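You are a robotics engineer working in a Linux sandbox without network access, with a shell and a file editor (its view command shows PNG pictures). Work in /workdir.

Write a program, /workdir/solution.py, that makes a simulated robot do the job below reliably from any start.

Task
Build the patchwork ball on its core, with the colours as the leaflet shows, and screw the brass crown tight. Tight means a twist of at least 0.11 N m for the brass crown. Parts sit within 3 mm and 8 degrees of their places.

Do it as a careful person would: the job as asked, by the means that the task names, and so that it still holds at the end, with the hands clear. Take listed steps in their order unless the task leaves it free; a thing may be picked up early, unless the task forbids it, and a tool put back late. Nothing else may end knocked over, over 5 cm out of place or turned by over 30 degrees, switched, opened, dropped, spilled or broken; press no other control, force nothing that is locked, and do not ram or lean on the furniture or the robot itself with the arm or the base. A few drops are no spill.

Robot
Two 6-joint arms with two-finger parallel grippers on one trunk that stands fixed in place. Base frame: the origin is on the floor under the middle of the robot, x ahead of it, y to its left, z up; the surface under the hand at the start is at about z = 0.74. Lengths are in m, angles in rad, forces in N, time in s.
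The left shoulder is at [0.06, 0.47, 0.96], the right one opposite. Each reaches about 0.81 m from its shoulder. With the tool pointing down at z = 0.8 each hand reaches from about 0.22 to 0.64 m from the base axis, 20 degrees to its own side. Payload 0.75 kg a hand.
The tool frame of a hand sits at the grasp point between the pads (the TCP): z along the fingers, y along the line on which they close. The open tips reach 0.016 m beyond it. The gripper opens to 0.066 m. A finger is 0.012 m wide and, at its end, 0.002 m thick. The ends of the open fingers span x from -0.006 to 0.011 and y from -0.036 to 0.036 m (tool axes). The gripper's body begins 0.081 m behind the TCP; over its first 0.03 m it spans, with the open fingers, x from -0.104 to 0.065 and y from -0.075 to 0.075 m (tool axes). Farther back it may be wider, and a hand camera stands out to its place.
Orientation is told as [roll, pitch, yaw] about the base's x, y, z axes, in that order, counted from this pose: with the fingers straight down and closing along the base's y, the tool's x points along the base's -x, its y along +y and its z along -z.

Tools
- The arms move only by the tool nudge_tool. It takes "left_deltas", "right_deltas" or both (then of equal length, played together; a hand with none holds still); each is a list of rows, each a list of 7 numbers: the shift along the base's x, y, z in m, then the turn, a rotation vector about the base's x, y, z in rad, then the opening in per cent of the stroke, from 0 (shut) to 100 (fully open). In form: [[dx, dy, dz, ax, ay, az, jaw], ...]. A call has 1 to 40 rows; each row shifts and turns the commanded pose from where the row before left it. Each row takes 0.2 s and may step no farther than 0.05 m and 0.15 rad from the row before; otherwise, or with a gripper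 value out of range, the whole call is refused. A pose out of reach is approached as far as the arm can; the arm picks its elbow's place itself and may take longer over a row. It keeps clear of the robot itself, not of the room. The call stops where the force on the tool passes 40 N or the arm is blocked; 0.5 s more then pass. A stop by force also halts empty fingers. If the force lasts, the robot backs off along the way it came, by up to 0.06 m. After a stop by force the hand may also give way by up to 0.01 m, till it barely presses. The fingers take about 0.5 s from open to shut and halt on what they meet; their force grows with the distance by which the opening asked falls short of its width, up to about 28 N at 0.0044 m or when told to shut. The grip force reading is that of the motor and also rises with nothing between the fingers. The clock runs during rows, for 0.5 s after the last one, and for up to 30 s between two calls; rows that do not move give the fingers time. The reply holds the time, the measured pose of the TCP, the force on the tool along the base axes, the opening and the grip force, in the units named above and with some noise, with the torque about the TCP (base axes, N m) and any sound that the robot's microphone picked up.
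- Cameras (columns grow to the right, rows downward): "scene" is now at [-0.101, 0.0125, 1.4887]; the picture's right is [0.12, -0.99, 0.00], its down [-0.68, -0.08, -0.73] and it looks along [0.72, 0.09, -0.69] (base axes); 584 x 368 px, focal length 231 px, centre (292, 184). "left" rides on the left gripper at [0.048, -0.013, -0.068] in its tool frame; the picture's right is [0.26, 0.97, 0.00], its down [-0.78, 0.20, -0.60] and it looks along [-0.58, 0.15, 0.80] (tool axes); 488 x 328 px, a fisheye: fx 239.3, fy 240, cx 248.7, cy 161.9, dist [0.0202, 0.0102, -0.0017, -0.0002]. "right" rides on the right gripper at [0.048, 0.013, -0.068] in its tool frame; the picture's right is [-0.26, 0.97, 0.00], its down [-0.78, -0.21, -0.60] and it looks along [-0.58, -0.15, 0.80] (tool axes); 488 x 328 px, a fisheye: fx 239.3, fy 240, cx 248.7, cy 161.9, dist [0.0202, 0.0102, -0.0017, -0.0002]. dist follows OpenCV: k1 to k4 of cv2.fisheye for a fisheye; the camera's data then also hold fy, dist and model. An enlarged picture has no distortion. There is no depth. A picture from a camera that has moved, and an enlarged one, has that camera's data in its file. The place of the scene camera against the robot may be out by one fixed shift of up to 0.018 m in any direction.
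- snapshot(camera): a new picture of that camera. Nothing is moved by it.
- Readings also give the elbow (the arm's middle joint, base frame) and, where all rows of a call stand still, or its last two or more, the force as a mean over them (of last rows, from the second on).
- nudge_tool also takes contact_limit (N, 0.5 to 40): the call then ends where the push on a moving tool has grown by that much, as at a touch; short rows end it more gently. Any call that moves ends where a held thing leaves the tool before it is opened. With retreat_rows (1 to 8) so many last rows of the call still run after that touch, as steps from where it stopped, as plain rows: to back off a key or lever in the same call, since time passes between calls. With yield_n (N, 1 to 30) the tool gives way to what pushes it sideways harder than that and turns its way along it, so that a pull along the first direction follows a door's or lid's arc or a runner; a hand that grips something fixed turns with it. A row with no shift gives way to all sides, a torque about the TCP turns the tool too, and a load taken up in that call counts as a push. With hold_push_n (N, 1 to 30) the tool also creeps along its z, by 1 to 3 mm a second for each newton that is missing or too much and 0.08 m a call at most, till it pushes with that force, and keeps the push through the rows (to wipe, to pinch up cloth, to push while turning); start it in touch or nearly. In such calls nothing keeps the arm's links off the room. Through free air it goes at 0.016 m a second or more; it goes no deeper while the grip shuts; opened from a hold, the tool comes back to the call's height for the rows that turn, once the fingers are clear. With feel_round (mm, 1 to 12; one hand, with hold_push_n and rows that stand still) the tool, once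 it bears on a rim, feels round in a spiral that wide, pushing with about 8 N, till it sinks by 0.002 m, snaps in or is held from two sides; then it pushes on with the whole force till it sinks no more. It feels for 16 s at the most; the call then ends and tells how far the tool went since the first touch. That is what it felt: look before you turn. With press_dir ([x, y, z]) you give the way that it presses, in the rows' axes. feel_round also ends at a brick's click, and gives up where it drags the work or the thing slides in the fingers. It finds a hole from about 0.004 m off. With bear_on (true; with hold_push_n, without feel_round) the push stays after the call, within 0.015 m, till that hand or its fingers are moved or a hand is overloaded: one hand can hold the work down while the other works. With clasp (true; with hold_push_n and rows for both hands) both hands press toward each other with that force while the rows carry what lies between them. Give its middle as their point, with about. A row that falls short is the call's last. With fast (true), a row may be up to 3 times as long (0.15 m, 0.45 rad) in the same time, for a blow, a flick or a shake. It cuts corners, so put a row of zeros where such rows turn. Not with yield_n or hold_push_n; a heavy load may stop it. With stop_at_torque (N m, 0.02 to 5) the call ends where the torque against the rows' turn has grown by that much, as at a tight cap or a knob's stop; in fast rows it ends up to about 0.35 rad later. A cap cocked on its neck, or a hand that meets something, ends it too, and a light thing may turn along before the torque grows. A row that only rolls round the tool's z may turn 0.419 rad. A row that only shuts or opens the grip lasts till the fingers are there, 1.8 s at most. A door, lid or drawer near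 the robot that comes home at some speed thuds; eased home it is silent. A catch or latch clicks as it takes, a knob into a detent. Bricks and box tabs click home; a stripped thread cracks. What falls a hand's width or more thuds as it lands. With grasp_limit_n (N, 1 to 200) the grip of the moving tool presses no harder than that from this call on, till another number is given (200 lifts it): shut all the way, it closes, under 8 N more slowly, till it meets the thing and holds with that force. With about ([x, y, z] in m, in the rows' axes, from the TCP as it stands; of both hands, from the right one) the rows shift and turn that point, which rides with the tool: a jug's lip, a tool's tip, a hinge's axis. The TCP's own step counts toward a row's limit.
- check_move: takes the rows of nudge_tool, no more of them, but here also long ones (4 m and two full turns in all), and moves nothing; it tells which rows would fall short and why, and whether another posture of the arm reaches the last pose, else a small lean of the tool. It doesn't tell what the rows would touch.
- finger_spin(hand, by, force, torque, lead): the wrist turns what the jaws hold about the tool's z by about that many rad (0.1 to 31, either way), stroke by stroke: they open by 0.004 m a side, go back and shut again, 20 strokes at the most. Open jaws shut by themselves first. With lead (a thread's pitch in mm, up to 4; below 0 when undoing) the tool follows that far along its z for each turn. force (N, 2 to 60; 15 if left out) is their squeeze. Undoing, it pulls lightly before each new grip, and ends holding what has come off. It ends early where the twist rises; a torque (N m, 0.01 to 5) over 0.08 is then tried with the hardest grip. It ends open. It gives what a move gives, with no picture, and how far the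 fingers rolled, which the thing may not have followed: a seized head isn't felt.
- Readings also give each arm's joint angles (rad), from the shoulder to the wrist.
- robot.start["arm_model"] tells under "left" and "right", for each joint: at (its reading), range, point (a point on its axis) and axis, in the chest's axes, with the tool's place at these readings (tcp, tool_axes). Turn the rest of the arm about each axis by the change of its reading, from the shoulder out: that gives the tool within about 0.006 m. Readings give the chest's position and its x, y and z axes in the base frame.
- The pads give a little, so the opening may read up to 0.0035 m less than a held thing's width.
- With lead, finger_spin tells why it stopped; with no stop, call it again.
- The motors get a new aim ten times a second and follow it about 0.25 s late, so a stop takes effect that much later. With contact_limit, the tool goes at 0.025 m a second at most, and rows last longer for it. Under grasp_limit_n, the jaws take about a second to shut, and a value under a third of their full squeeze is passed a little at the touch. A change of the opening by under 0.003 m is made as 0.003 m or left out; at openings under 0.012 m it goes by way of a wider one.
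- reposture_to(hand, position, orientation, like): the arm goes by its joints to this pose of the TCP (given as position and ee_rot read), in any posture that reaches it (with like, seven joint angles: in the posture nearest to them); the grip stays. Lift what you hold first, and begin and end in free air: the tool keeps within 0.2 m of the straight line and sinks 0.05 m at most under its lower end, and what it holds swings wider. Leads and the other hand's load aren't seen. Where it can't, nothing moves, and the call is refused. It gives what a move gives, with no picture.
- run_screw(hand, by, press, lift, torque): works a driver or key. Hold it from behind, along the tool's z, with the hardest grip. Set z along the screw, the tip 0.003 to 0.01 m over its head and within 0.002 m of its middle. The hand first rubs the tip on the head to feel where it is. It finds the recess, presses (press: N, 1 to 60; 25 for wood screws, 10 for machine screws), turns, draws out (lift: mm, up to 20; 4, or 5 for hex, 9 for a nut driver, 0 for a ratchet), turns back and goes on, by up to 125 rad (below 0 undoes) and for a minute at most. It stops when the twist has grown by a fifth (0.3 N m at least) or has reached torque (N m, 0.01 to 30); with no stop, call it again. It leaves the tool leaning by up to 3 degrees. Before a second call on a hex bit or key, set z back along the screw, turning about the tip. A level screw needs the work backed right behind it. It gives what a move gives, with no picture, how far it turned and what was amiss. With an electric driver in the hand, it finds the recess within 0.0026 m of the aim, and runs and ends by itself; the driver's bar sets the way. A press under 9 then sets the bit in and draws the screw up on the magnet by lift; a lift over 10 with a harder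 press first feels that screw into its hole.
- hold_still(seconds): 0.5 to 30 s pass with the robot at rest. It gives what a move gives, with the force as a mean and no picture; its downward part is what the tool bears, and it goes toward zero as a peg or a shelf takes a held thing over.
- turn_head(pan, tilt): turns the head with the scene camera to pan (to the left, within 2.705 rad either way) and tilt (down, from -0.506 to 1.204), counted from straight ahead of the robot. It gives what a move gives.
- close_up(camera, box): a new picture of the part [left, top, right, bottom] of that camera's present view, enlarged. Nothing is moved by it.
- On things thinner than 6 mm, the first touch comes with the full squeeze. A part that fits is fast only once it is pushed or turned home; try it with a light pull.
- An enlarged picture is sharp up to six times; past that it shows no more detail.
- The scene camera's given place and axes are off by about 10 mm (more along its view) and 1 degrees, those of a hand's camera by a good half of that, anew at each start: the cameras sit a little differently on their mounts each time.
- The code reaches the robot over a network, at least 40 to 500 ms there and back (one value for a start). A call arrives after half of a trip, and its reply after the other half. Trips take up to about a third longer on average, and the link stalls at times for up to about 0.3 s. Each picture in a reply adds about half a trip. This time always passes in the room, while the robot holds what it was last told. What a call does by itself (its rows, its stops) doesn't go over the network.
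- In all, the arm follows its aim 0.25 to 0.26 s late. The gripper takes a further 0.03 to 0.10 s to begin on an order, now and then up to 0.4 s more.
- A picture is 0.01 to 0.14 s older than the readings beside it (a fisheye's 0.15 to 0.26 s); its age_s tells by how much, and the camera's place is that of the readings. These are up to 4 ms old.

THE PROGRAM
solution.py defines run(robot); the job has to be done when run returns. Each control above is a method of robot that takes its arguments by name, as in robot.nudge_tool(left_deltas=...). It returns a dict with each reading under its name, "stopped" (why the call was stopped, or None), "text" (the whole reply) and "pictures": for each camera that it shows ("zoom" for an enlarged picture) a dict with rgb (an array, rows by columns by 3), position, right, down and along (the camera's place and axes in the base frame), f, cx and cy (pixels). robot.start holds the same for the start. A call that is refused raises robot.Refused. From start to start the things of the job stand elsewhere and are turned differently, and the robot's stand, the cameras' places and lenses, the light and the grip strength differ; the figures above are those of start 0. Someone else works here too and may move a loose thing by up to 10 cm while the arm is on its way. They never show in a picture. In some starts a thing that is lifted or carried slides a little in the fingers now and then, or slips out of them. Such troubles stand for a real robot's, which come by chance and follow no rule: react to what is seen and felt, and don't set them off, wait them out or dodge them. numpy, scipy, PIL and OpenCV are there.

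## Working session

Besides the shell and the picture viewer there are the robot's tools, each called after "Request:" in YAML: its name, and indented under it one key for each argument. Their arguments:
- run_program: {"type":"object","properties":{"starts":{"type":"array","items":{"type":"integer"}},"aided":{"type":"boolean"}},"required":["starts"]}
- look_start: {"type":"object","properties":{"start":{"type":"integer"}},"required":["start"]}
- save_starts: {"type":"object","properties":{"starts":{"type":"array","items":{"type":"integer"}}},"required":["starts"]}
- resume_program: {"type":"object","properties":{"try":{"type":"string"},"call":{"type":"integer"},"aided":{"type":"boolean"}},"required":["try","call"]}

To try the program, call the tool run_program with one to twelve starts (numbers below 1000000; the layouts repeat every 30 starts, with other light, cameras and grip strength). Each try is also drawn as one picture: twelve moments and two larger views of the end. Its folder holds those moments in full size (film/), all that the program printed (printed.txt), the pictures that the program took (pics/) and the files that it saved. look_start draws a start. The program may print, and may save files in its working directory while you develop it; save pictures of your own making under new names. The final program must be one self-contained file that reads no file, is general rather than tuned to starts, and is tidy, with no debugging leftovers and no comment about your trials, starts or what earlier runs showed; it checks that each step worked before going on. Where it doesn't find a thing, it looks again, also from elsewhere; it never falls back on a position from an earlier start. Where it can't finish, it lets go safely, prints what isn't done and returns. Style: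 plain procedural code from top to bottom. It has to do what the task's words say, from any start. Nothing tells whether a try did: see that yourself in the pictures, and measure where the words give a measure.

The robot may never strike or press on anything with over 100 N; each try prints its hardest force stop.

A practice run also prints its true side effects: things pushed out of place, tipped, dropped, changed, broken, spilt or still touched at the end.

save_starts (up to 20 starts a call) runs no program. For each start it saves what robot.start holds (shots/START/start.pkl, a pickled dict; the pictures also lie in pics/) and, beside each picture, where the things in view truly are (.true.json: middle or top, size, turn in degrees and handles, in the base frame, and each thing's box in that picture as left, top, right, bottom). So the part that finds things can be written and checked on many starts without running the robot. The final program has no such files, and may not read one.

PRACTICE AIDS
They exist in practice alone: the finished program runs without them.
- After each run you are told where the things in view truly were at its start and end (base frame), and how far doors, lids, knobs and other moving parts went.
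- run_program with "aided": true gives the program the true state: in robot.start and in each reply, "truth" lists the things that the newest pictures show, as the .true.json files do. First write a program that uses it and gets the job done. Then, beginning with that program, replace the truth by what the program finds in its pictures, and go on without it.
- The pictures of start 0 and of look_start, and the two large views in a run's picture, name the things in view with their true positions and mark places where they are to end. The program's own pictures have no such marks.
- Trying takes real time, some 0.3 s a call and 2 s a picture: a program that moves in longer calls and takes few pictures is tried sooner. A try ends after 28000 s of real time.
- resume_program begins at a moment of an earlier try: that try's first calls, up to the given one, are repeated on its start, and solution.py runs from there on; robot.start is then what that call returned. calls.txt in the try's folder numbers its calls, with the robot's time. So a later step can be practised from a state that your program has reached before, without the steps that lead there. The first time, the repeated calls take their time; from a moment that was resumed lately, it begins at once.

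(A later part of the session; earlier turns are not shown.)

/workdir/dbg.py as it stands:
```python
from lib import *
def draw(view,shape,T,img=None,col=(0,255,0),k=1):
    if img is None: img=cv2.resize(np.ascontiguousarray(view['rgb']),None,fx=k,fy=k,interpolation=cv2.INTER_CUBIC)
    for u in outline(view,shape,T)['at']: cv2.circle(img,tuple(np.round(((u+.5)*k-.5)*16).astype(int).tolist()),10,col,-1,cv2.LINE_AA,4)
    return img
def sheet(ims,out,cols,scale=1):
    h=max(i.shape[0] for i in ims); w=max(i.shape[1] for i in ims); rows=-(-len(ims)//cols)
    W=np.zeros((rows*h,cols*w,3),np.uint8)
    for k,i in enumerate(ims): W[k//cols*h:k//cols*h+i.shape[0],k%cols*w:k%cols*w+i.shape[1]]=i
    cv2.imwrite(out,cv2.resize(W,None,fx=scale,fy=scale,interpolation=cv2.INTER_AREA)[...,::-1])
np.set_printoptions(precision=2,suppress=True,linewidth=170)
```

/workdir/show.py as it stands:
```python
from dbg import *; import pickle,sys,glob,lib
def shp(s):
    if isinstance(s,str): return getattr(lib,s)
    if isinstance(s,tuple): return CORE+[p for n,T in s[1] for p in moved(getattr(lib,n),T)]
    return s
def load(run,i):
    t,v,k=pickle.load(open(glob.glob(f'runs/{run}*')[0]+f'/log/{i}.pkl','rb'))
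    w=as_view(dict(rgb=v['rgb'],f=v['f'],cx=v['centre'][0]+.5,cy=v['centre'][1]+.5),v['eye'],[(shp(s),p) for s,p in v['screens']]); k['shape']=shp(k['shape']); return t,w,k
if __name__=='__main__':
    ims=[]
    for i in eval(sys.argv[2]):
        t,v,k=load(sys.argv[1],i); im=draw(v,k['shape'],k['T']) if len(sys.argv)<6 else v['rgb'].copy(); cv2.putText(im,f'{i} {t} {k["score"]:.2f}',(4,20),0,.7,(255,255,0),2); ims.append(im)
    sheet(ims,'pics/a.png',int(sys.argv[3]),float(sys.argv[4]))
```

Request:
run_program:
  starts: [29,0]
  aided: true

```text
start 29: the program ran to its end; ended at 647 s after 401 calls; force stops 0; side effects: none; picture: runs/019_start29/film.png
truly, at the start (base frame, m): ball core stand middle [0.432, 0.063, 0.81], turned -138.0 degrees; red ball segment middle [0.384, 0.304, 0.773], turned -166.0 degrees; blue ball segment middle [0.491, 0.249, 0.773], turned -166.0 degrees; cream ball segment middle [0.364, 0.382, 0.773], turned -166.0 degrees; red ball segment middle [0.451, 0.404, 0.773], turned -166.0 degrees; blue ball segment middle [0.471, 0.327, 0.773], turned -166.0 degrees; cream ball segment middle [0.404, 0.227, 0.773], turned -166.0 degrees; blue ball segment middle [0.64, -0.045, 0.761], turned 1.0 degrees; cream ball segment middle [0.547, -0.137, 0.761], turned -5.0 degrees; red ball segment middle [0.422, -0.069, 0.761], turned 13.0 degrees; blue ball segment middle [0.594, -0.262, 0.761], turned -45.0 degrees; cream ball segment middle [0.534, -0.431, 0.761], turned 104.0 degrees; red ball segment middle [0.47, -0.211, 0.761], turned -95.0 degrees; gold braid ring middle [0.665, -0.15, 0.768], turned -90.0 degrees; brass crown middle [0.594, 0.04, 0.756], turned -95.0 degrees; segment peg board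 middle [0.441, 0.319, 0.757], turned -76.0 degrees
truly, at the end (base frame, m): ball core stand middle [0.313, 0.004, 0.81], turned -142.0 degrees; red ball segment middle [0.339, 0.024, 0.797], turned 38.0 degrees; blue ball segment middle [0.318, -0.029, 0.797], turned -81.0 degrees; cream ball segment middle [0.453, 0.572, 0.753], turned -172.0 degrees; red ball segment middle [0.288, -0.017, 0.797], turned -142.0 degrees; blue ball segment middle [0.309, 0.037, 0.797], turned 98.0 degrees; cream ball segment middle [0.344, -0.009, 0.797], turned -22.0 degrees; blue ball segment middle [0.64, -0.045, 0.761], turned 1.0 degrees; cream ball segment middle [0.547, -0.137, 0.761], turned -5.0 degrees; red ball segment middle [0.422, -0.069, 0.761], turned 13.0 degrees; blue ball segment middle [0.594, -0.262, 0.761], turned -45.0 degrees; cream ball segment middle [0.534, -0.431, 0.761], turned 104.0 degrees; red ball segment middle [0.47, -0.211, 0.761], turned -95.0 degrees; gold braid ring middle [0.665, -0.15, 0.768], turned -90.0 degrees; brass crown middle [0.594, 0.04, 0.756], turned -95.0 degrees; segment peg board middle [0.437, 0.317, 0.757], turned -75.0 degrees
386  627   #127 any_way_up n36 0.35 [4.4 2.7 0.5] [  -0.3   -1.5 -171.7]
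 386  627  TAKE cream left at [449.9 567.1 757.6] lean 3 cost 0.1 q [0.2 0.5 2.  0.1 0.6 0.2]
 388  629   #128 look_at n3 0.60 [-0.6 -0.8  1.7] [3.1 2.4 1.1]
 391  634   settle [ 0.4  2.1 -2.1] 1 [-0.9 -0.7 -0.7] 0.4
 392  636  grip True w 52.4/53.6
 394  638  #129 look_in_hand n1 0.66 [-0.2  0.6 -0.5] [-0.6 -0.1  0.8]
 394  638  SET DOWN
 396  641   settle [ 1.4 -0.3 -0.9] 0 [ 1.4 -0.3 -0.9] 0.3
 399  644   #130 look_at n3 0.49 [2.7 1.4 2.2] [0.3 0.  1.7]
 399  644   #131 any_way_up n36 0.40 [ 1.4  0.7 -1. ] [ 0.5 -0.4  3. ]
 399  644   #132 any_way_up n36 0.30 [-14.   -6.2   1.1] [   1.3    0.5 -166.9]
 399  644   #133 any_way_up n36 0.48 [2.8 1.5 3.7] [  -0.4    0.7 -178.4]
 399  644   #134 any_way_up n36 0.45 [-1.8  2.8  0.8] [ 1.2  0.1 67.2]
 399  644   #135 any_way_up n36 0.30 [ 7.9  4.8 -0.7] [   0.3    0.1 -171. ]
 399  644  TAKE cream left at [449.2 569.7 759.1] lean 1 cost 0.1 q [ 0.3  0.5  2.  -0.   0.7  0.2]
 401  647   #136 look_at n3 0.45 [-0.5 -0.6  0.8] [-0.1 -0.2  0.2]
 401  647   #137 any_way_up n36 0.38 [-0.9 -1.5 -3.4] [ 1.4 -1.   2.6]
 401  647   #138 any_way_up n36 0.26 [-17.   -7.6   1.1] [   0.3    0.4 -166.5]
 401  647   #139 any_way_up n36 0.44 [-0.3 -0.5  4.1] [  -0.8    0.2 -178.6]
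 401  647   #140 any_way_up n36 0.52 [-4.4  0.7  0.2] [ 1.1 -0.1 65.9]
 401  647   #141 any_way_up n36 0.30 [ 1.9  2.2 -0.7] [  -0.5    0.2 -160.2]
 401  647  grip False w 66.0/53.6
Traceback (most recent call last):
  File "solution.py", line 1598, in run
    try: G.get('experiment',real_run)(Proxy(robot))
         ~~~~~~~~~~~~~~~~~~~~~~~~~~~~^^^^^^^^^^^^^^
  File "solution.py", line 1497, in run
    build_layer(robot, ("red", "blue", "cream"), True)
    ~~~~~~~~~~~^^^^^^^^^^^^^^^^^^^^^^^^^^^^^^^^^^^^^^^
  File "solution.py", line 1490, in build_layer
    taken = fit_part(robot, name, seats, lower)
  File "solution.py", line 1591, in g
    P('=====',name,a[1] if len(a)>1 else ''); r=f(*a,**k); taken.append(r['pose'] if isinstance(r,dict) else None); checkpoint(); return r
                                                ~^^^^^^^^
  File "solution.py", line 1425, in fit_part
    hand, seat, drop = bring_to_seat(robot, name, seats, flat_side_up)
                       ~~~~~~~~~~~~~^^^^^^^^^^^^^^^^^^^^^^^^^^^^^^^^^^
  File "solution.py", line 1393, in bring_to_seat
    raise RuntimeError(f"the {name} part is out of reach")
RuntimeError: the cream part is out of reach
 401  647  END

start 0: the program ran to its end; ended at 923 s after 511 calls; force stops 1, the hardest at 40 N; side effects: none; picture: runs/019_start0/film.png
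truly, at the start (base frame, m): ball core stand middle [0.546, -0.087, 0.81], turned 14.0 degrees; red ball segment middle [0.427, 0.257, 0.773], turned 175.0 degrees; blue ball segment middle [0.509, 0.169, 0.773], turned 175.0 degrees; cream ball segment middle [0.434, 0.336, 0.773], turned 175.0 degrees; red ball segment middle [0.523, 0.328, 0.773], turned 175.0 degrees; blue ball segment middle [0.516, 0.249, 0.773], turned 175.0 degrees; cream ball segment middle [0.419, 0.177, 0.773], turned 175.0 degrees; blue ball segment middle [0.425, 0.038, 0.761], turned 168.0 degrees; cream ball segment middle [0.529, -0.417, 0.761], turned 131.0 degrees; red ball segment middle [0.331, -0.238, 0.761], turned -31.0 degrees; blue ball segment middle [0.671, -0.129, 0.761], turned -141.0 degrees; cream ball segment middle [0.533, -0.253, 0.761], turned 88.0 degrees; red ball segment middle [0.425, -0.118, 0.761], turned 101.0 degrees; gold braid ring middle [0.675, -0.263, 0.768], turned -90.0 degrees; brass crown middle [0.668, 0.083, 0.756], turned -57.0 degrees; segment peg board middle [0.485, 0.251, 0.757], turned -95.0 degrees
truly, at the end (base frame, m): ball core stand middle [0.37, 0.021, 0.81], turned -2.0 degrees; red ball segment middle [0.337, 0.023, 0.797], turned 174.0 degrees; blue ball segment middle [0.506, 0.17, 0.773], turned 175.0 degrees; cream ball segment middle [0.429, 0.337, 0.773], turned 175.0 degrees; red ball segment middle [0.318, 0.192, 0.753], turned -173.0 degrees; blue ball segment middle [0.513, 0.25, 0.773], turned 175.0 degrees; cream ball segment middle [0.416, 0.177, 0.773], turned 175.0 degrees; blue ball segment middle [0.462, 0.472, 0.761], turned 180.0 degrees; cream ball segment middle [0.529, -0.417, 0.761], turned 131.0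 degrees; red ball segment middle [0.331, -0.238, 0.761], turned -31.0 degrees; blue ball segment middle [0.671, -0.129, 0.761], turned -141.0 degrees; cream ball segment middle [0.533, -0.253, 0.761], turned 88.0 degrees; red ball segment middle [0.425, -0.118, 0.761], turned 101.0 degrees; gold braid ring middle [0.675, -0.263, 0.768], turned -90.0 degrees; brass crown middle [0.668, 0.083, 0.756], turned -57.0 degrees; segment peg board middle [0.482, 0.252, 0.757], turned -95.0 degrees
5.6 -2.9 -0.9] [  1.   -1.4 122.5]
 496  894   #175 any_way_up n36 0.31 [-16.7  -5.   -0.6] [  -0.2   -0.1 -168.5]
 496  894   #176 any_way_up n36 0.57 [ 2.1 -0.5 -0.1] [  2.   -3.5 179.4]
 496  894   #177 any_way_up n36 0.43 [2.8 2.7 0.7] [ -0.1  -0.3 -40.9]
 496  894   #178 any_way_up n36 0.42 [ 0.7 -2.   1.9] [ 0.4 -0.8 40. ]
 496  894  TAKE red left at [313.4 191.4 755. ] lean 2 cost 0.1 q [-0.9  0.5  2.   0.   0.7 -0.9]
 498  896   #179 look_at n3 0.63 [-0.5 -0.6  0.5] [ 1.6  0.3 -0.2]
 501  901   settle [ 1.3  0.7 -2.1] 1 [0.6 0.1 0.3] 0.1
 502  902  grip True w 52.4/53.6
 504  905  #180 look_in_hand n1 0.69 [-1.2  0.4  0.2] [-2.   1.9 -1.4]
 504  905  THREAD
 505  905   ~~ moved red ball segment [0.319, 0.192, 0.792] [0.408, 0.091, 0.951] 16.0 178 hand 0.21
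 506  911   #181 check_core n1 0.38 [-1.7  0.5 -0.3] [-0.1 -0.   0.3]
 506  911  threaded None
 506  911  SET DOWN
 507  911   ~~ moved red ball segment [0.408, 0.091, 0.951] [0.318, 0.191, 0.785] 179.0 124 hand 0.23
 508  919   settle [-0.4  0.8 -0.3] 0 [-0.4  0.8 -0.3] 0.5
 511  923   #182 look_at n3 0.56 [0.1 0.8 0.7] [-1.2 -0.4  1.4]
 511  923   #183 any_way_up n36 0.40 [-6.7  2.4 -0.7] [  -1.5   -1.5 -126. ]
 511  923   #184 any_way_up n36 0.38 [-18.5  -5.   -2.3] [   0.5   -0.3 -165.8]
 511  923   #185 any_way_up n36 0.56 [0.3 0.8 1.2] [   0.8   -1.4 -178.9]
 511  923   #186 any_way_up n36 0.40 [0.7 2.4 2.2] [ -1.3  -0.1 -40.7]
 511  923   #187 any_way_up n36 0.38 [ 3.2 -3.  -0.3] [ 0.2  1.3 47.3]
Traceback (most recent call last):
  File "solution.py", line 1598, in run
    try: G.get('experiment',real_run)(Proxy(robot))
         ~~~~~~~~~~~~~~~~~~~~~~~~~~~~^^^^^^^^^^^^^^
  File "solution.py", line 1497, in run
    build_layer(robot, ("red", "blue", "cream"), True)
    ~~~~~~~~~~~^^^^^^^^^^^^^^^^^^^^^^^^^^^^^^^^^^^^^^^
  File "solution.py", line 1490, in build_layer
    taken = fit_part(robot, name, seats, lower)
  File "solution.py", line 1591, in g
    P('=====',name,a[1] if len(a)>1 else ''); r=f(*a,**k); taken.append(r['pose'] if isinstance(r,dict) else None); checkpoint(); return r
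                                                ~^^^^^^^^
  File "solution.py", line 1425, in fit_part
    hand, seat, drop = bring_to_seat(robot, name, seats, flat_side_up)
                       ~~~~~~~~~~~~~^^^^^^^^^^^^^^^^^^^^^^^^^^^^^^^^^^
  File "solution.py", line 1401, in bring_to_seat
    raise RuntimeError(f"the {name} part wouldn't go on")
RuntimeError: the red part wouldn't go on
 511  923  END
```

```bash
cd /workdir; grep -v "~~ moved" runs/019_start29/printed.txt | cut -c1-170 | sed -n 1,175p
```

```text
   0    0  ===== prepare 
   1    0  mount 0.72
   2    0  mount 0.69
  11    8  found missing []
  13   31  #0 sight_core n9 0.72 [ 3.2 -3.1 -7.4] [ 1.7 -1.2  1.1]
  15   34  #1 sight_core n9 0.73 [-0.   0.8  1.2] [-0.7 -0.4 -0.1]
  17   37  #2 sight_core n9 0.72 [ 0.5 -0.7  1. ] [-0.1  0.1 -0.1]
  19   43  #3 sight_core n9 0.72 [-0.1  0.7  0.2] [ 0.3 -0.2 -0.1]
  21   46  #4 sight_core n9 0.71 [ 0.3  1.4 -0.8] [ 0.1 -0.2 -0.1]
  21   46  calib left True [ 0.  -0.1 -0.2 -2.1  0.   1.8] [428.5  57.2  41.7] [0.432, 0.063, 0.81]
  24   57  #5 sight_core n9 0.70 [ 6.6 11.6 -2.3] [ 0.6 -0.6 -0.2]
  26   60  #6 sight_core n9 0.68 [-1.7  0.6  2.9] [ 0.6 -0.1 -0.3]
  28   63  #7 sight_core n9 0.72 [ 1.9 -1.   1. ] [-0.7  0.  -0.4]
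  30   69  #8 sight_core n9 0.72 [-0.9 -0.9  0.2] [-0.2  0.1 -0.1]
  32   72  #9 sight_core n9 0.72 [-0.9  0.9  0.8] [ 0.  -0.  -0.2]
  32   72  calib right True [-0.  -0.3  0.3 -0.1  0.6 -0.4] [430.5  62.6  41.8] [0.432, 0.063, 0.81]
  34   76  #10 look_at n3 0.65 [-2.9  5.9 -1.2] [-0.   2.8  8.7]
  37   83  #11 look_at n3 0.65 [ 0.4 -6.   1.7] [-0.4 -0.   1.5]
  37   83  PULL to [312.   0.]
  37   83   TAKE core left at [430.5  62.6 790. ] lean 25 cost 0.0 q [-0.7  0.8  1.3 -0.5  0.9 -1.7]
  39   88    #12 look_at n3 0.74 [0.7 0.3 1.1] [ 0.2 -0.1  0.2]
  42   93    settle [-0.9 -0.  -1.9] 1 [0.4 0.3 1.4] 0.4
  43   94   grip True w 44.5/45.5
  49  106   #13 look_at n3 0.74 [-0.2  2.5  0.2] [ 0.3 -0.2 -4.7]
  49  106  pulled [312.5   5.7]
  52  116  #14 sight_core n9 0.73 [-1.  -2.  -0.5] [-0.4  0.2 -0.6]
  54  120  #15 sight_core n9 0.72 [-0.3 -1.2 -0.4] [-0.2  0.   0.2]
  56  127  #16 sight_core n9 0.72 [-0.4 -0.2  0. ] [-0.1  0.   0. ]
  56  127  calib right True [ 0.  -0.1  0.  -0.1  0.6 -0.4] [311.4   4.1  37.9] [0.313, 0.005, 0.81]
  59  136  #17 sight_core n9 0.71 [ 0.5  1.3 -1.1] [0.1 0.  0.3]
  61  140  #18 sight_core n9 0.72 [ 0.3  0.2 -0.7] [ 0.2 -0.1  0.2]
  63  147  #19 sight_core n9 0.72 [-0.1  0.6 -1.3] [ 0.3 -0.   0.1]
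  63  147  calib left True [ 0.6 -0.4  0.3 -2.2 -0.2  2.3] [312.6   4.   38.1] [0.313, 0.005, 0.81]
  63  147  CHECKPOINT 1
  63  147  ===== fit_part red
  63  147  TAKE red left at [447.4 402.7 779.2] lean 2 cost 0.1 q [-0.2  0.4  2.   0.   0.8 -0.5]
  65  154   #20 look_at n3 0.66 [ 2.2 -0.3  0.8] [ 0.3 -0.3  0.1]
  70  161   settle [ 2.2 -1.3 -0.6] 3 [-0.1 -0.4  0.2] 0.5
  71  162  grip True w 52.4/53.6
  73  165  #21 look_in_hand n1 0.66 [ 0.9  0.1 -0.2] [0.6 0.8 0.3]
  73  165  THREAD
  75  170   #22 check_core n1 0.71 [ 0.5 -0.3 -0.4] [ 0.  -0.1  0. ]
  77  173   #23 look_in_hand n1 0.65 [ 0.1 -0.  -0.1] [-0.5  0.1 -0.1]
  81  179   settle [ 2.7 -0.1  1.7] 3 [ 0.5  0.8 -0.4] 0.2
  83  181   #24 look_in_hand n1 0.60 [-2.7 -0.9 -3.9] [ 5.  -9.8  1.4]
  83  181   seat miss [ 4.  -0.5 92.3] [ 4.2  9.5 -1.1] F [0.1, 0.5, 6.0] w 52.4
  86  186   #25 check_core n1 0.71 [-0.1  0.  -0.7] [ 0.1 -0.1 -0. ]
  88  188   #26 look_in_hand n1 0.65 [-0.8  0.8  0.5] [-3.8 -2.5 -1.8]
  89  190   settle [0.2 0.6 0.5] 0 [0.2 0.6 0.5] 0.2
  91  191   #27 look_in_hand n1 0.67 [-2.3 -0.2 -4.5] [  0.5 -12.6   0.2]
  91  191   seat miss [ 3.7 -1.7 92.6] [-0.3 11.7 -0.5] F [4.2, -1.5, 8.4] w 52.4
  94  196   #28 check_core n1 0.71 [ 0.3 -0.7 -0.9] [ 0.   0.  -0.2]
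  96  198   #29 look_in_hand n1 0.69 [-0.1 -0.1 -0.3] [ 0.4 -0.6  0.3]
  97  200   settle [0.8 0.7 1.3] 0 [0.8 0.7 1.3] 0.2
  99  201   #30 look_in_hand n1 0.70 [-0.6 -0.6 -4. ] [ 2.  -8.7  1. ]
  99  201   seat miss [ 3.2 -0.6 92.3] [ 1.8  7.7 -0.3] F [1.2, 1.6, 8.9] w 52.4
 102  205   #31 check_core n1 0.71 [-1.6  0.  -0.5] [ 0. -0. -0.]
 104  207   #32 look_in_hand n1 0.66 [-0.2  0.2 -0.3] [-0.5 -1.2 -0.4]
 107  212   settle [-1.6 -0.4 -3.8] 2 [-0.5  0.1  1.4] 0.2
 109  214   #33 look_in_hand n1 0.66 [-0.8  0.5 -2.2] [-1.  -6.7 -1.3]
 109  214   seat miss [ 3.2 -1.7 91.2] [-2.5  5.8  0.4] F [0.1, 3.4, 7.7] w 52.4
 110  216  threaded None
 110  216  SET DOWN
 113  226   settle [-2.4  1.  -2. ] 1 [-2.5  0.6 -1.6] 0.4
 116  229   #34 look_at n3 0.53 [ 3.8 -2.3 -1.9] [ 2.9 -1.1 -1.1]
 116  229   #35 any_way_up n36 0.38 [ 3.5  2.2 -3. ] [  -1.1   -1.6 -155.9]
 116  229   #36 any_way_up n36 0.36 [-27.2   2.2  -0.7] [  1.4  -0.5 163.8]
 116  229   #37 any_way_up n36 0.57 [ 4.6 -2.7 -0.1] [ -1.5  -5.1 148.2]
 116  229   #38 any_way_up n36 0.39 [0.4 2.5 0.9] [  0.9   0.6 -81.1]
 116  229   #39 any_way_up n36 0.35 [ 3.4 -4.2  0.9] [ 0.6  0.  20.1]
 116  229  TAKE red left at [381.2 305.1 777.4] lean 2 cost 0.1 q [-0.5  0.3  2.1  0.   0.7 -0.8]
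 118  233   #40 look_at n3 0.65 [ 0.6 -2.1  1.1] [ 0.2 -0.3  1.4]
 122  239   settle [ 0.3  0.1 -2.2] 2 [-0.4  0.8  1. ] 0.5
 123  241  grip True w 52.4/53.6
 125  243  #41 look_in_hand n1 0.67 [-0.4 -1.  -2. ] [ 1.8  0.9 -1.2]
 125  243  THREAD
 127  249   #42 check_core n1 0.72 [ 1.6  0.5 -0.5] [ 0.1 -0.   0.2]
 129  251   #43 look_in_hand n1 0.65 [0.  0.1 0.1] [-0.7  0.3 -0.3]
 131  253   settle [ 1.  1. -0.] 1 [-0.4 -0.3 -0.1] 0.4
 133  255   #44 look_in_hand n1 0.40 [-3.5  0.1 -1.2] [ 3.4 -4.3 -0.2]
 133  255   #45 look_in_hand n22 0.64 [-4.   0.  -9.1] [  0.2 -14.3  -0.1]
 133  255   seat miss [ 4.9 -0.3 90. ] [ 0.3 14.   0.8] F [3.2, -0.7, 6.9] w 52.4
 136  260   #46 check_core n1 0.72 [-0.3 -0.1 -1.6] [ 0.1  0.  -0.1]
 138  262   #47 look_in_hand n1 0.65 [-0.2  0.4 -0.1] [-1.7 -0.7 -1. ]
 141  266   settle [ 1.3  0.4 -0. ] 2 [-0.2  0.9  0.4] 0.3
 143  267   #48 look_in_hand n1 0.66 [-0.1  0.1  0. ] [-0.4 -0.1 -0.3]
 143  267   seat miss [ 0.7  0.  81.7] [-0.2  0.   0.1] F [0.5, -1.5, 3.6] w 52.4
 145  270   #49 look_in_hand n1 0.63 [-0.2 -0.  -0.6] [ 0.1 -1.5  0.2]
 145  270   seat miss [0.6 0.4 2.4] [0.  1.3 0.4] F [0.8, -3.4, 6.0] w 52.4
 145  270  threaded (0, np.float64(0.0))
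 148  274  #50 INSPECT ok | TRUE red b r 33 az -0 z 57 yaw 0 tilt 178
 148  274  CHECKPOINT 2
 148  274  ===== fit_part red
 148  274  TAKE red left at [455.1 564.6 755. ] lean 4 cost 0.1 q [0.2 0.5 2.  0.1 0.6 0.8]
 150  279   #51 look_at n3 0.66 [-2.7 -0.3  3.4] [2.5 0.3 1.6]
 154  284   settle [-1.2  0.6 -3.4] 2 [-0.3  0.9 -0.2] 0.2
 155  286  grip True w 52.4/53.6
 156  286  !! nudge_tool [('stopped', 'stopped in row 8 (left hand): the held thing left the tool; the commanded pose is now the measured one')]
 164  292  found [('red', [420, 587])]
 164  292  TAKE red left at [420.4 587.8 753.1] lean 4 cost 0.1 q [ 0.4  0.5  2.  -0.1  0.7  0.9]
 166  299   #52 look_at n3 0.67 [ 0.8 -2.8  3.4] [-1.6  0.7  0.2]
 171  306   settle [ 1.1  0.  -1.8] 3 [-1.   0.8 -1. ] 0.4
 172  308  grip True w 52.4/53.6
 174  310  #53 look_in_hand n1 0.65 [ 0.3  0.9 -3.3] [ 0.4  0.5 -0.6]
 174  310  THREAD
 176  315   #54 check_core n1 0.68 [ 0.3  0.6 -1.5] [-0.   0.1  0.1]
 178  317   #55 look_in_hand n1 0.64 [ 0.1 -0.  -0.3] [ 0.2  0.  -0.1]
 182  323   settle [ 0.6 -0.7  2.7] 3 [0.1 0.2 1. ] 0.3
 184  325   #56 look_in_hand n1 0.65 [ 0.   0.  -0.4] [-0.  -0.9 -0. ]
 184  325   seat miss [ 0.2  0.  85.3] [-0.5 -0.9  0.1] F [0.2, -1.6, 3.0] w 52.4
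 185  327  threaded None
 185  327  SET DOWN
 187  336   settle [ 0.1  0.8 -1. ] 0 [ 0.1  0.8 -1. ] 0.4
 190  339   #57 look_at n3 0.59 [ 3.1 -0.5 -0.1] [ 1.5 -0.1 -2.1]
 190  339  TAKE red left at [451.  566.7 757. ] lean 2 cost 0.1 q [0.2 0.5 2.  0.  0.7 0.3]
 192  340   #58 look_at n3 0.59 [-0.9 -0.7  1.1] [2.3 0.7 1.2]
 194  344   settle [ 0.7  0.8 -1.7] 0 [ 0.7  0.8 -1.7] 0.4
 195  345  grip True w 52.4/53.6
 197  347  #59 look_in_hand n1 0.67 [-0.1 -0.8 -0.7] [-1.4  0.7 -0.8]
 197  347  THREAD
 199  353   #60 check_core n1 0.69 [ 0.7  0.4 -1.6] [-0.   0.1  0. ]
 201  354   #61 look_in_hand n1 0.68 [ 0.2 -0.1 -0.4] [ 0.2 -0.  -0.1]
 202  356   settle [ 0.9 -0.2  1.7] 0 [ 0.9 -0.2  1.7] 0.5
 204  357   #62 look_in_hand n1 0.64 [ 0.2 -0.1 -0.8] [-0.4 -1.3 -0.1]
 204  357   seat miss [-0.2  0.2 82.4] [ 0.2 -1.1 -0.4] F [-5.1, 6.1, 3.4] w 52.4
 206  360   #63 look_in_hand n1 0.65 [ 0.2  0.1 -1.1] [-0.4 -2.3 -0. ]
 206  360   seat miss [ 1.1 -1.   2.9] [ 0.4 -2.5 -0.5] F [-8.4, 9.9, 6.4] w 52.4
 206  360  threaded (180, np.float64(0.0))
 209  364  #64 INSPECT ok | TRUE red b r 33 az 1 z 57 yaw -1 tilt 178
 209  364  CHECKPOINT 3
 209  364  ===== fit_part blue
 209  364  TAKE blue left at [469.8 326.9 777.4] lean 2 cost 0.1 q [-0.4  0.5  1.8  0.   0.8 -0.6]
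 211  370   #65 look_at n3 0.64 [-0.9 -2.4  1.9] [ 0.3 -0.2  1.7]
 215  376   settle [ 1.9  1.6 -1.3] 2 [0.2 0.2 0.6] 0.3
 216  377  grip True w 52.4/53.6
 218  379  #66 look_in_hand n1 0.67 [ 0.7  0.3 -0.9] [ 1.3  0.5 -0.5]
 218  379  THREAD
 220  385   #67 check_core n1 0.66 [-0.8 -0.2 -1.1] [ 0.  -0.  -0.1]
 222  387   #68 look_in_hand n1 0.66 [ 0.  -0.  -0.2] [ 0.  -0.2  0. ]
 223  389   settle [ 1.1  0.5 -0.1] 0 [ 1.1  0.5 -0.1] 0.2
 225  391   #69 look_in_hand n1 0.64 [ 0.1  0.  -0.1] [-0.2  0.2 -0. ]
 225  391   seat miss [-0.6 -0.1 80. ] [ 0.2 -0.2 -0.1] F [0.6, -1.1, 3.4] w 52.4
 227  393   #70 look_in_hand n1 0.64 [ 0.2 -0.1 -0.2] [-0.2  0.3 -0.4]
 227  393   seat miss [ 0.8  0.7 15.3] [ 0.4 -0.7  0.4] F [1.3, -0.3, 3.5] w 52.4
 227  393  threaded (60, np.float64(0.016))
 230  396  #71 INSPECT ok | TRUE blue  r 32 az -1 z 57 yaw 0 tilt 179
 230  396  CHECKPOINT 4
 230  396  ===== fit_part blue
 230  396  TAKE blue left at [488.6 248.  778.8] lean 3 cost 0.1 q [-0.5  0.6  1.5 -0.   1.1  2.5]
 232  400   #72 look_at n3 0.66 [ 1.1 -0.1  1. ] [-0.9 -0.8  3. ]
 235  404   settle [-0.4 -0.7 -2.2] 1 [ 0.8 -0.  -0.1] 0.3
 236  406  grip True w 52.4/53.6
 238  408  #73 look_in_hand n1 0.67 [ 0.2 -0.   0.1] [ 0.1  0.4 -0.1]
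 238  408  THREAD
 240  412   #74 check_core n1 0.66 [ 0.4 -0.4 -1.4] [0.  0.1 0.4]
 242  415   #75 look_in_hand n1 0.66 [ 0.1  0.  -0.1] [0.1 0.  0. ]
 245  420   settle [ 0.4 -0.7  4.1] 2 [ 0.7  0.  -1.3] 0.3
 247  421   #76 look_in_hand n1 0.66 [ 0. -0.  0.] [0.1 0.1 0. ]
 247  421   seat miss [-0.7  1.  79.8] [-0.   0.2  0.2] F [1.6, -4.8, 3.3] w 52.4
 249  424   #77 look_in_hand n1 0.71 [ 0.2  0.  -0.2] [0.1 0.8 0.3]
 249  424   seat miss [ 0.4  0.2 21.7] [ 0.7 -0.1 -0.2] F [-1.3, 1.9, 10.0] w 52.4
 252  429   #78 check_core n1 0.66 [-0.3 -0.2 -1.6] [ 0.   0.1 -0. ]
 254  432   #79 look_in_hand n1 0.66 [-0.4 -0.   0.4] [-0.2 -1.6 -0.3]
 261  442   settle [-0.3  0.4 -3.6] 6 [ 0.9 -0.5  1.6] 0.1
 263  443   #80 look_in_hand n1 0.66 [ 0.1 -0.  -0.1] [ 0.1  0.4 -0. ]
 263  443   seat miss [ 0.5  0.7 81.6] [ 0.3 -0.1  0.1] F [-8.1, 15.1, -1.7] w 52.4
 265  446   #81 look_in_hand n1 0.49 [ 1.3 -1.8 -2. ] [ 5.7 -3.1  0.8]
 265  446   #82 look_in_hand n22 0.60 [  3.   -0.6 -10.5] [ 2.7 12.7  0.2]
 265  446   seat miss [  0.7 -11.2  59.4] [ 7.7 -3.2  0.2] F [-1.0, -1.1, 24.4] w 52.4
 268  452   #83 check_core n1 0.65 [ 0.2  0.5 -0.7] [ 0.1 -0.   0.1]
 270  455   #84 look_in_hand n1 0.42 [-0.9  2.1  1.1] [-2.4  0.   5.1]
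 270  455   #85 look_in_hand n22 0.66 [-2.1  0.6 -0.5] [  1.2 -16.3   3.1]
 277  465   settle [ 1.   0.8 -1.1] 6 [-1.5 -0.6 -5.6] 0.5
 279  467   #86 look_in_hand n1 0.63 [-0.5 -0.1  0.5] [ 1.  -2.2  0.1]
 279  467   seat miss [-0.9 -0.1 75.5] [-1.4  2.3  0.1] F [1.0, -0.4, 3.0] w 52.0
```

```bash
cd /workdir; python3 show.py 019_start29 "[22,23,24,26,27,47,48,81,82]" 3 .8; grep -v "~~ moved" runs/019_start29/printed.txt | cut -c1-170 | sed -n 176,235p
```

```text
 281  470   #87 look_in_hand n1 0.62 [-0.   0.1 -0. ] [-1.   0.3 -0.2]
 281  470   seat miss [ 0.3 -0.1 17.7] [-0.1 -1.2  0.3] F [0.3, -0.9, 3.6] w 52.0
 281  470  threaded (-120, np.float64(0.016))
 284  472  #88 INSPECT ok | TRUE blue  r 33 az 1 z 57 yaw 1 tilt 179
 284  472  CHECKPOINT 5
 284  472  ===== fit_part cream
 284  472  TAKE cream left at [401.5 224.8 779.4] lean 2 cost 0.1 q [-0.7  0.5  1.9  0.   0.8 -1. ]
 286  478   #89 look_at n3 0.69 [-2.5 -0.4  0.7] [ 0.5 -0.6 -0.6]
 289  482   settle [ 0.7  0.8 -2.5] 1 [ 0.7  0.7 -0.2] 0.3
 290  484  grip True w 52.4/53.6
 292  486  #90 look_in_hand n1 0.64 [0.1 0.1 0.3] [ 0.5  1.1 -0.2]
 292  486  THREAD
 294  490   #91 check_core n1 0.62 [-0.1 -1.7 -2.1] [-0.1  0.1 -0.5]
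 296  493   #92 look_in_hand n1 0.66 [ 0.4 -0.1 -0.4] [0.2 0.2 0.1]
 301  500   settle [-1.8 -0.9  0.8] 4 [ 0.4  0.5 -1.1] 0.1
 303  502   #93 look_in_hand n1 0.63 [-1.6  0.1 -1.5] [ 0.  -5.7 -0.1]
 303  502   seat miss [-1.2 -1.2 93.4] [-5.4 -2.3  0.1] F [-3.1, 1.8, 11.2] w 52.4
 306  506   #94 check_core n1 0.62 [-0.  -0.3 -1.9] [-0.1  0.1 -0.1]
 308  509   #95 look_in_hand n1 0.62 [-0.2 -0.1 -0.4] [ 0.2 -1.2  0.2]
 309  510   settle [1.  0.2 0.8] 0 [1.  0.2 0.8] 0.4
 311  512   #96 look_in_hand n1 0.67 [-2.4  0.3 -2.9] [-0.9 -9.7 -0.7]
 311  512   seat miss [-2.8  1.4 91.6] [-7.2 -5.   0.1] F [-3.0, -0.7, 13.6] w 52.4
 314  516   #97 check_core n1 0.63 [ 0.2 -0.6 -0.4] [ 0.  -0.1 -0.4]
 316  519   #98 look_in_hand n1 0.68 [0.2 0.1 0.2] [-0.4  0.8 -0.2]
 319  523   settle [-1.  -0.7  3.1] 2 [-0.4  0.4 -0. ] 0.4
 321  525   #99 look_in_hand n1 0.69 [-1.6  0.2 -2.7] [-0.3 -8.2 -0.1]
 321  525   seat miss [-0.9 -0.4 93.9] [-7.  -3.9 -0.2] F [0.3, -0.6, 11.0] w 52.4
 324  534   #100 check_core n1 0.59 [-0.3  1.7 -3.1] [-0.2  0.1 -0.1]
 326  536   #101 look_in_hand n1 0.68 [-0.4  0.1 -0.1] [-0.3 -0.8 -0.2]
 327  538   settle [ 0.1  0.8 -0.2] 0 [ 0.1  0.8 -0.2] 0.3
 329  539   #102 look_in_hand n1 0.65 [-0.1  0.  -0. ] [-0.  -0.2 -0. ]
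 329  539   seat miss [-0.9  0.5 80.7] [ 0.2  0.3 -0.2] F [0.6, -0.5, 2.4] w 52.4
 331  542   #103 look_in_hand n1 0.73 [-0.   0.1 -0.3] [-0.5 -0.6 -0.3]
 331  542   seat miss [ 0.2 -0.  16.6] [0.2 0.5 0.6] F [1.2, 1.0, 4.4] w 52.4
 331  542  threaded (-60, np.float64(0.016))
 334  545  #104 INSPECT ok | TRUE cream r 34 az -1 z 57 yaw 0 tilt 179
 334  545  CHECKPOINT 6
 334  545  ===== fit_part cream
 334  545  TAKE cream left at [361.5 380.4 779.9] lean 3 cost 0.1 q [-0.3  0.2  2.3  0.1  0.6 -0.7]
 336  552   #105 look_at n3 0.66 [-3.5 -1.4  0.9] [ 0.1 -0.9 -0.1]
 340  558   settle [ 0.2  1.4 -1.4] 2 [ 0.2 -0.4 -0.4] 0.2
 341  559  grip True w 52.4/53.6
 343  561  #106 look_in_hand n1 0.66 [0.4 0.1 0.5] [1.  1.6 0.3]
 343  561  THREAD
 345  566   #107 check_core n1 0.61 [ 0.2 -0.7 -2.3] [-0.   0.1  0.2]
 347  569   #108 look_in_hand n1 0.64 [ 0.4 -0.2 -0.4] [0.1 0.2 0.1]
 351  574   settle [-2.2 -0.9  0.4] 3 [-0.7  0.1 -0.8] 0.4
 353  576   #109 look_in_hand n1 0.48 [-5.3  0.3 -0.7] [ 1.8 -9.1 -0. ]
 353  576   #110 look_in_hand n22 0.62 [-2.8  0.  -7.6] [ 0.2 -9.9 -0.1]
 353  576   seat miss [-2.1 -1.1 93.8] [-8.9 -4.5 -0.4] F [-0.9, 0.7, 10.1] w 52.4
 356  581   #111 check_core n1 0.63 [ 0.1 -0.3 -0.5] [ 0.  -0.1 -0.1]
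 358  583   #112 look_in_hand n1 0.63 [ 0.1 -0.1 -0.3] [ 0.3 -0.3  0.1]
 364  593   settle [-2.2 -1.4  2. ] 5 [-0.9  0.8 -1.1] 0.3
 366  595   #113 look_in_hand n1 0.67 [-3.3  0.1 -5.3] [  0.3 -16.1  -0.4]
 366  595   seat miss [-3.5 -0.1 94. ] [-13.6  -7.5  -0.6] F [-1.2, 2.0, 11.2] w 52.4
 367  597  threaded None
 367  597  SET DOWN
 369  606   settle [-0.2 -0.5 -0.8] 0 [-0.2 -0.5 -0.8] 0.2
 372  609   #114 look_at n3 0.45 [-8.4 -3.5  1.8] [-1.5 -0.8 -1.2]
 372  609   #115 any_way_up n36 0.38 [-4.8 -0.4 -0.4] [-1.1 -0.7  0.9]
```

View /workdir/pics/a.png

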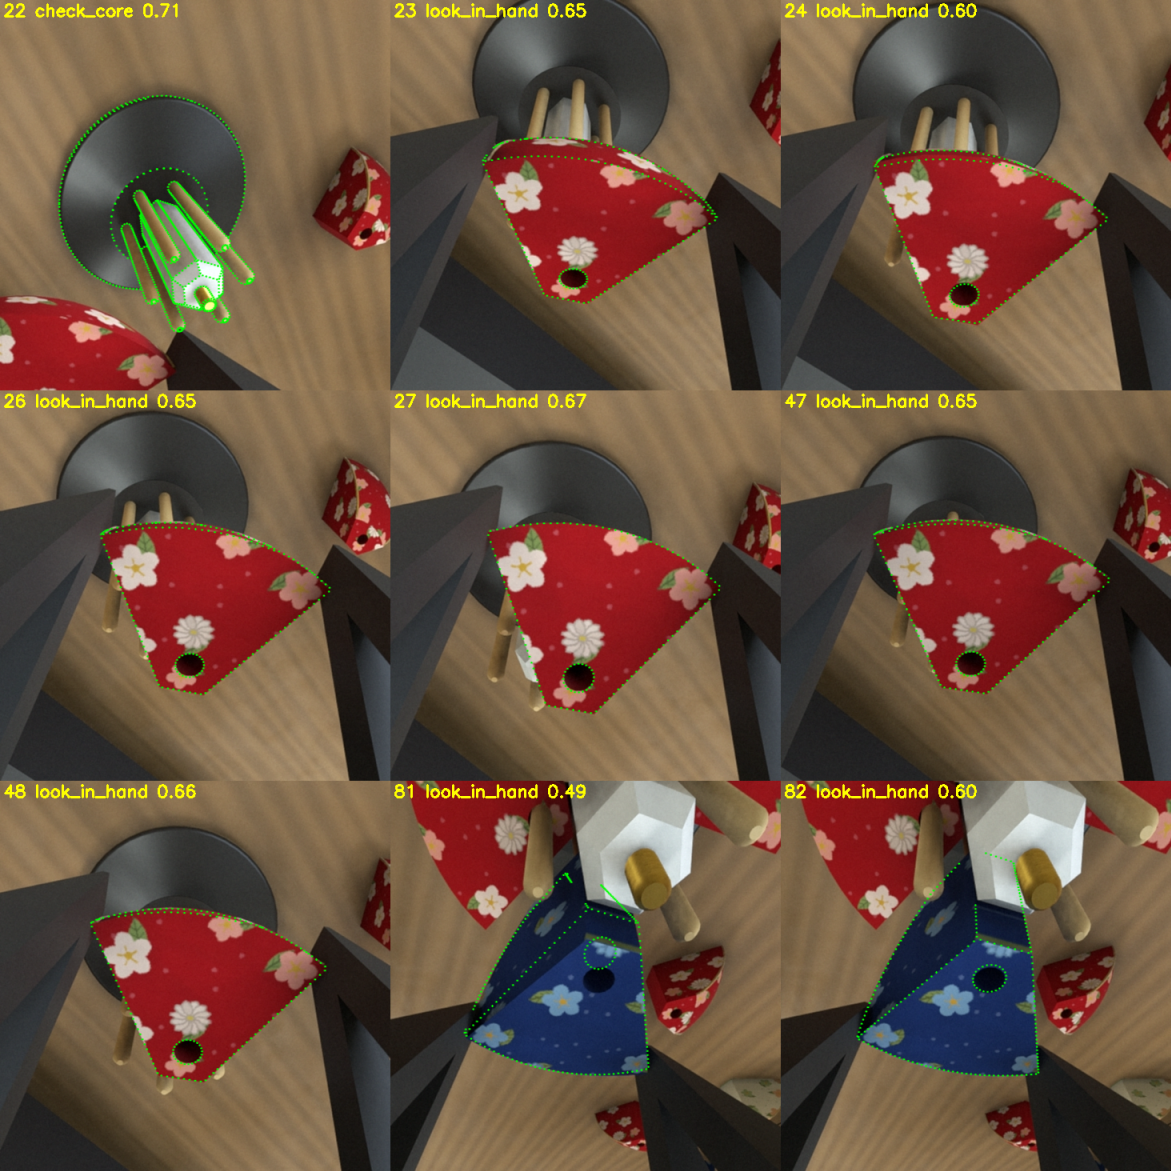

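```bash
cd /workdir; sed -n 76,86p runs/019_start29/calls.txt | cut -c1-420; cat k1.py | head -40; cat exp/e3.py | head -50; grep -n "40 N\|force" runs/019_start0/printed.txt | cut -c1-250 | head
```

```text
76 172.8 s nudge_tool
77 172.9 s close_up
78 174.4 s nudge_tool
79 176.4 s nudge_tool
80 177.8 s nudge_tool
81 179.3 s nudge_tool
82 181.3 s nudge_tool
83 181.3 s close_up
84 183.3 s nudge_tool
85 185.7 s nudge_tool
86 185.8 s close_up
from vis import *; import pickle,sys
from xlib import R0,Rot,ik,qread,fk,SH
from scipy.optimize import least_squares
np.set_printoptions(precision=2,suppress=True,linewidth=170)
def chain(h,q):
    A=Rz(q[0]); B=A@Ry(q[1]+q[2]); C=B@Rz(q[3]); D=C@Ry(q[4]); R=D@Rz(q[5])
    s=SH[h]; e=s+A@Ry(q[1])@[0.0595,0,0.3]; w=e+B@[0,0,0.3]; t=w+R@[0,0,.1998]
    return [s,s,e,w,w,w],[np.array([0,0,1.]),A[:,1],A[:,1],B[:,2],C[:,1],R[:,2]],t,R
def torques(h,q):
    P,A,t,R=chain(h,q); g=np.array([0,0,-1.])
    bodies=[(1,(P[1]+P[2])/2,1.0),(2,(P[2]+P[3])/2,.8),(2,P[3],.4),(5,P[3]+R@[-0.01,0,.08],.8)]
    return np.array([sum(m*np.cross(c-P[j],g)@A[j] for k,c,m in bodies if k>=j) for j in range(6)])*9.81
tool=lambda rd,h:frame(rd[h+'_position'],Rot.from_euler('xyz',rd[h+'_ee_rot']).as_matrix()@R0)
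for s in ('10','29'):
  out,M,core,yaw=pickle.load(open(f'cal{s}.pkl','rb'))
  for h in ('left','right'):
    V=[o for o in out if o['h']==h and o['sc']>.6]
    for o in V:
        T=tool(o['rd'],h); o['q']=ik(h,T[:3,3],T[:3,:3]); o['tau']=torques(h,o['q'])
        o['Ctool']=inv(T)@o['C']
    def res(x,use):
        x=x*use; r=[]
        Mm=M[h]@frame(x[6:9],turn(x[9:12])); K=frame(np.array(core)+x[18:21],Rz(yaw*DEG+x[21]))
        for o in V:
            q=o['q']+x[:6]+x[12:18]*o['tau']+x[22:28]*np.tanh(o['tau']/.05)+x[28:34]*np.clip((o['qc']-o['q'])/.005,-1,1)
            Ct=frame(*fk(h,q))@Mm; E=Ct@o['Tc']
            r+=list((apply(E,[0,0,.1])-apply(K,[0,0,.1]))*1e3)+list(rotvec(E[:3,:3]@K[:3,:3].T)/DEG*2)
        return np.r_[r,x[:6]/.1,x[6:9]/.002,x[9:12]/.02,x[12:18]/.05,x[18:21]/.0005,x[21]/.01,x[22:]/.02]
    for name,idx in [('off',np.r_[0:6,18:22]),('off+mount',np.r_[0:12,18:22]),('+flex',np.r_[0:22]),('+lash g',np.r_[0:28]),('+lash dir',np.r_[0:22,28:34])]:
        use=np.zeros(34); use[idx]=1
        x=least_squares(lambda x:np.r_[res(x,use),x*(1-use)],np.zeros(34),x_scale=.01).x; r=res(x,use)[:6*len(V)].reshape(-1,6)
        print(s,h,name,len(V),'rms mm',r[:,:3].std(0),'deg',r[:,3:].std(0)/2)
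        if name[0]=='+': print('    off',x[:6]/DEG,'mnt',x[6:9]*1e3,x[9:12]/DEG,'flex',x[12:18]/DEG,'lash',(x[22:28]+x[28:34])/DEG)
print(np.array([o['tau'] for o in V]).mean(0),np.array([o['tau'] for o in V]).std(0))
def run(robot):
    READINGS.update(robot.start); h='left'; restore('/workdir/st10.pkl',5)
    K=site_pose(SITES[-1])
    G=K@about_z(30*DEG)@shift(0,0,.072)@DOWN@shift(-.0025)
    line(robot,h,G,stride=.02); say(h,'at')
    set_jaws(robot,h,0,grasp_limit_n=200); say(h,'grip')
    G2=shift(.275-K[0,3],.06-K[1,3])@G
    for t in (.33,.67,1):
        line(robot,h,displaced(G,difference(G2,G)*t),stride=.012); say(h,'drag'); print(truth(robot,'core'))
    set_jaws(robot,h,.066); say(h,'open')
    line(robot,h,shift(z=.13)@G2,rest=1)
    sc,T,_=sight(robot,h,G2@inv(G)@K,.025); note(h,T,True); print(SITES[-1]*[1e3,1e3,1/DEG])
    pickle.dump((ARM,SIGHTINGS,SITES),open('state.pkl','wb'))
201: 259  483   !! nudge_tool [('stopped', 'stopped in row 9 (left hand): the force on the tool passed its limit at 40 N (the readings are from after the stop); the commanded pose is now the measured one')]
```

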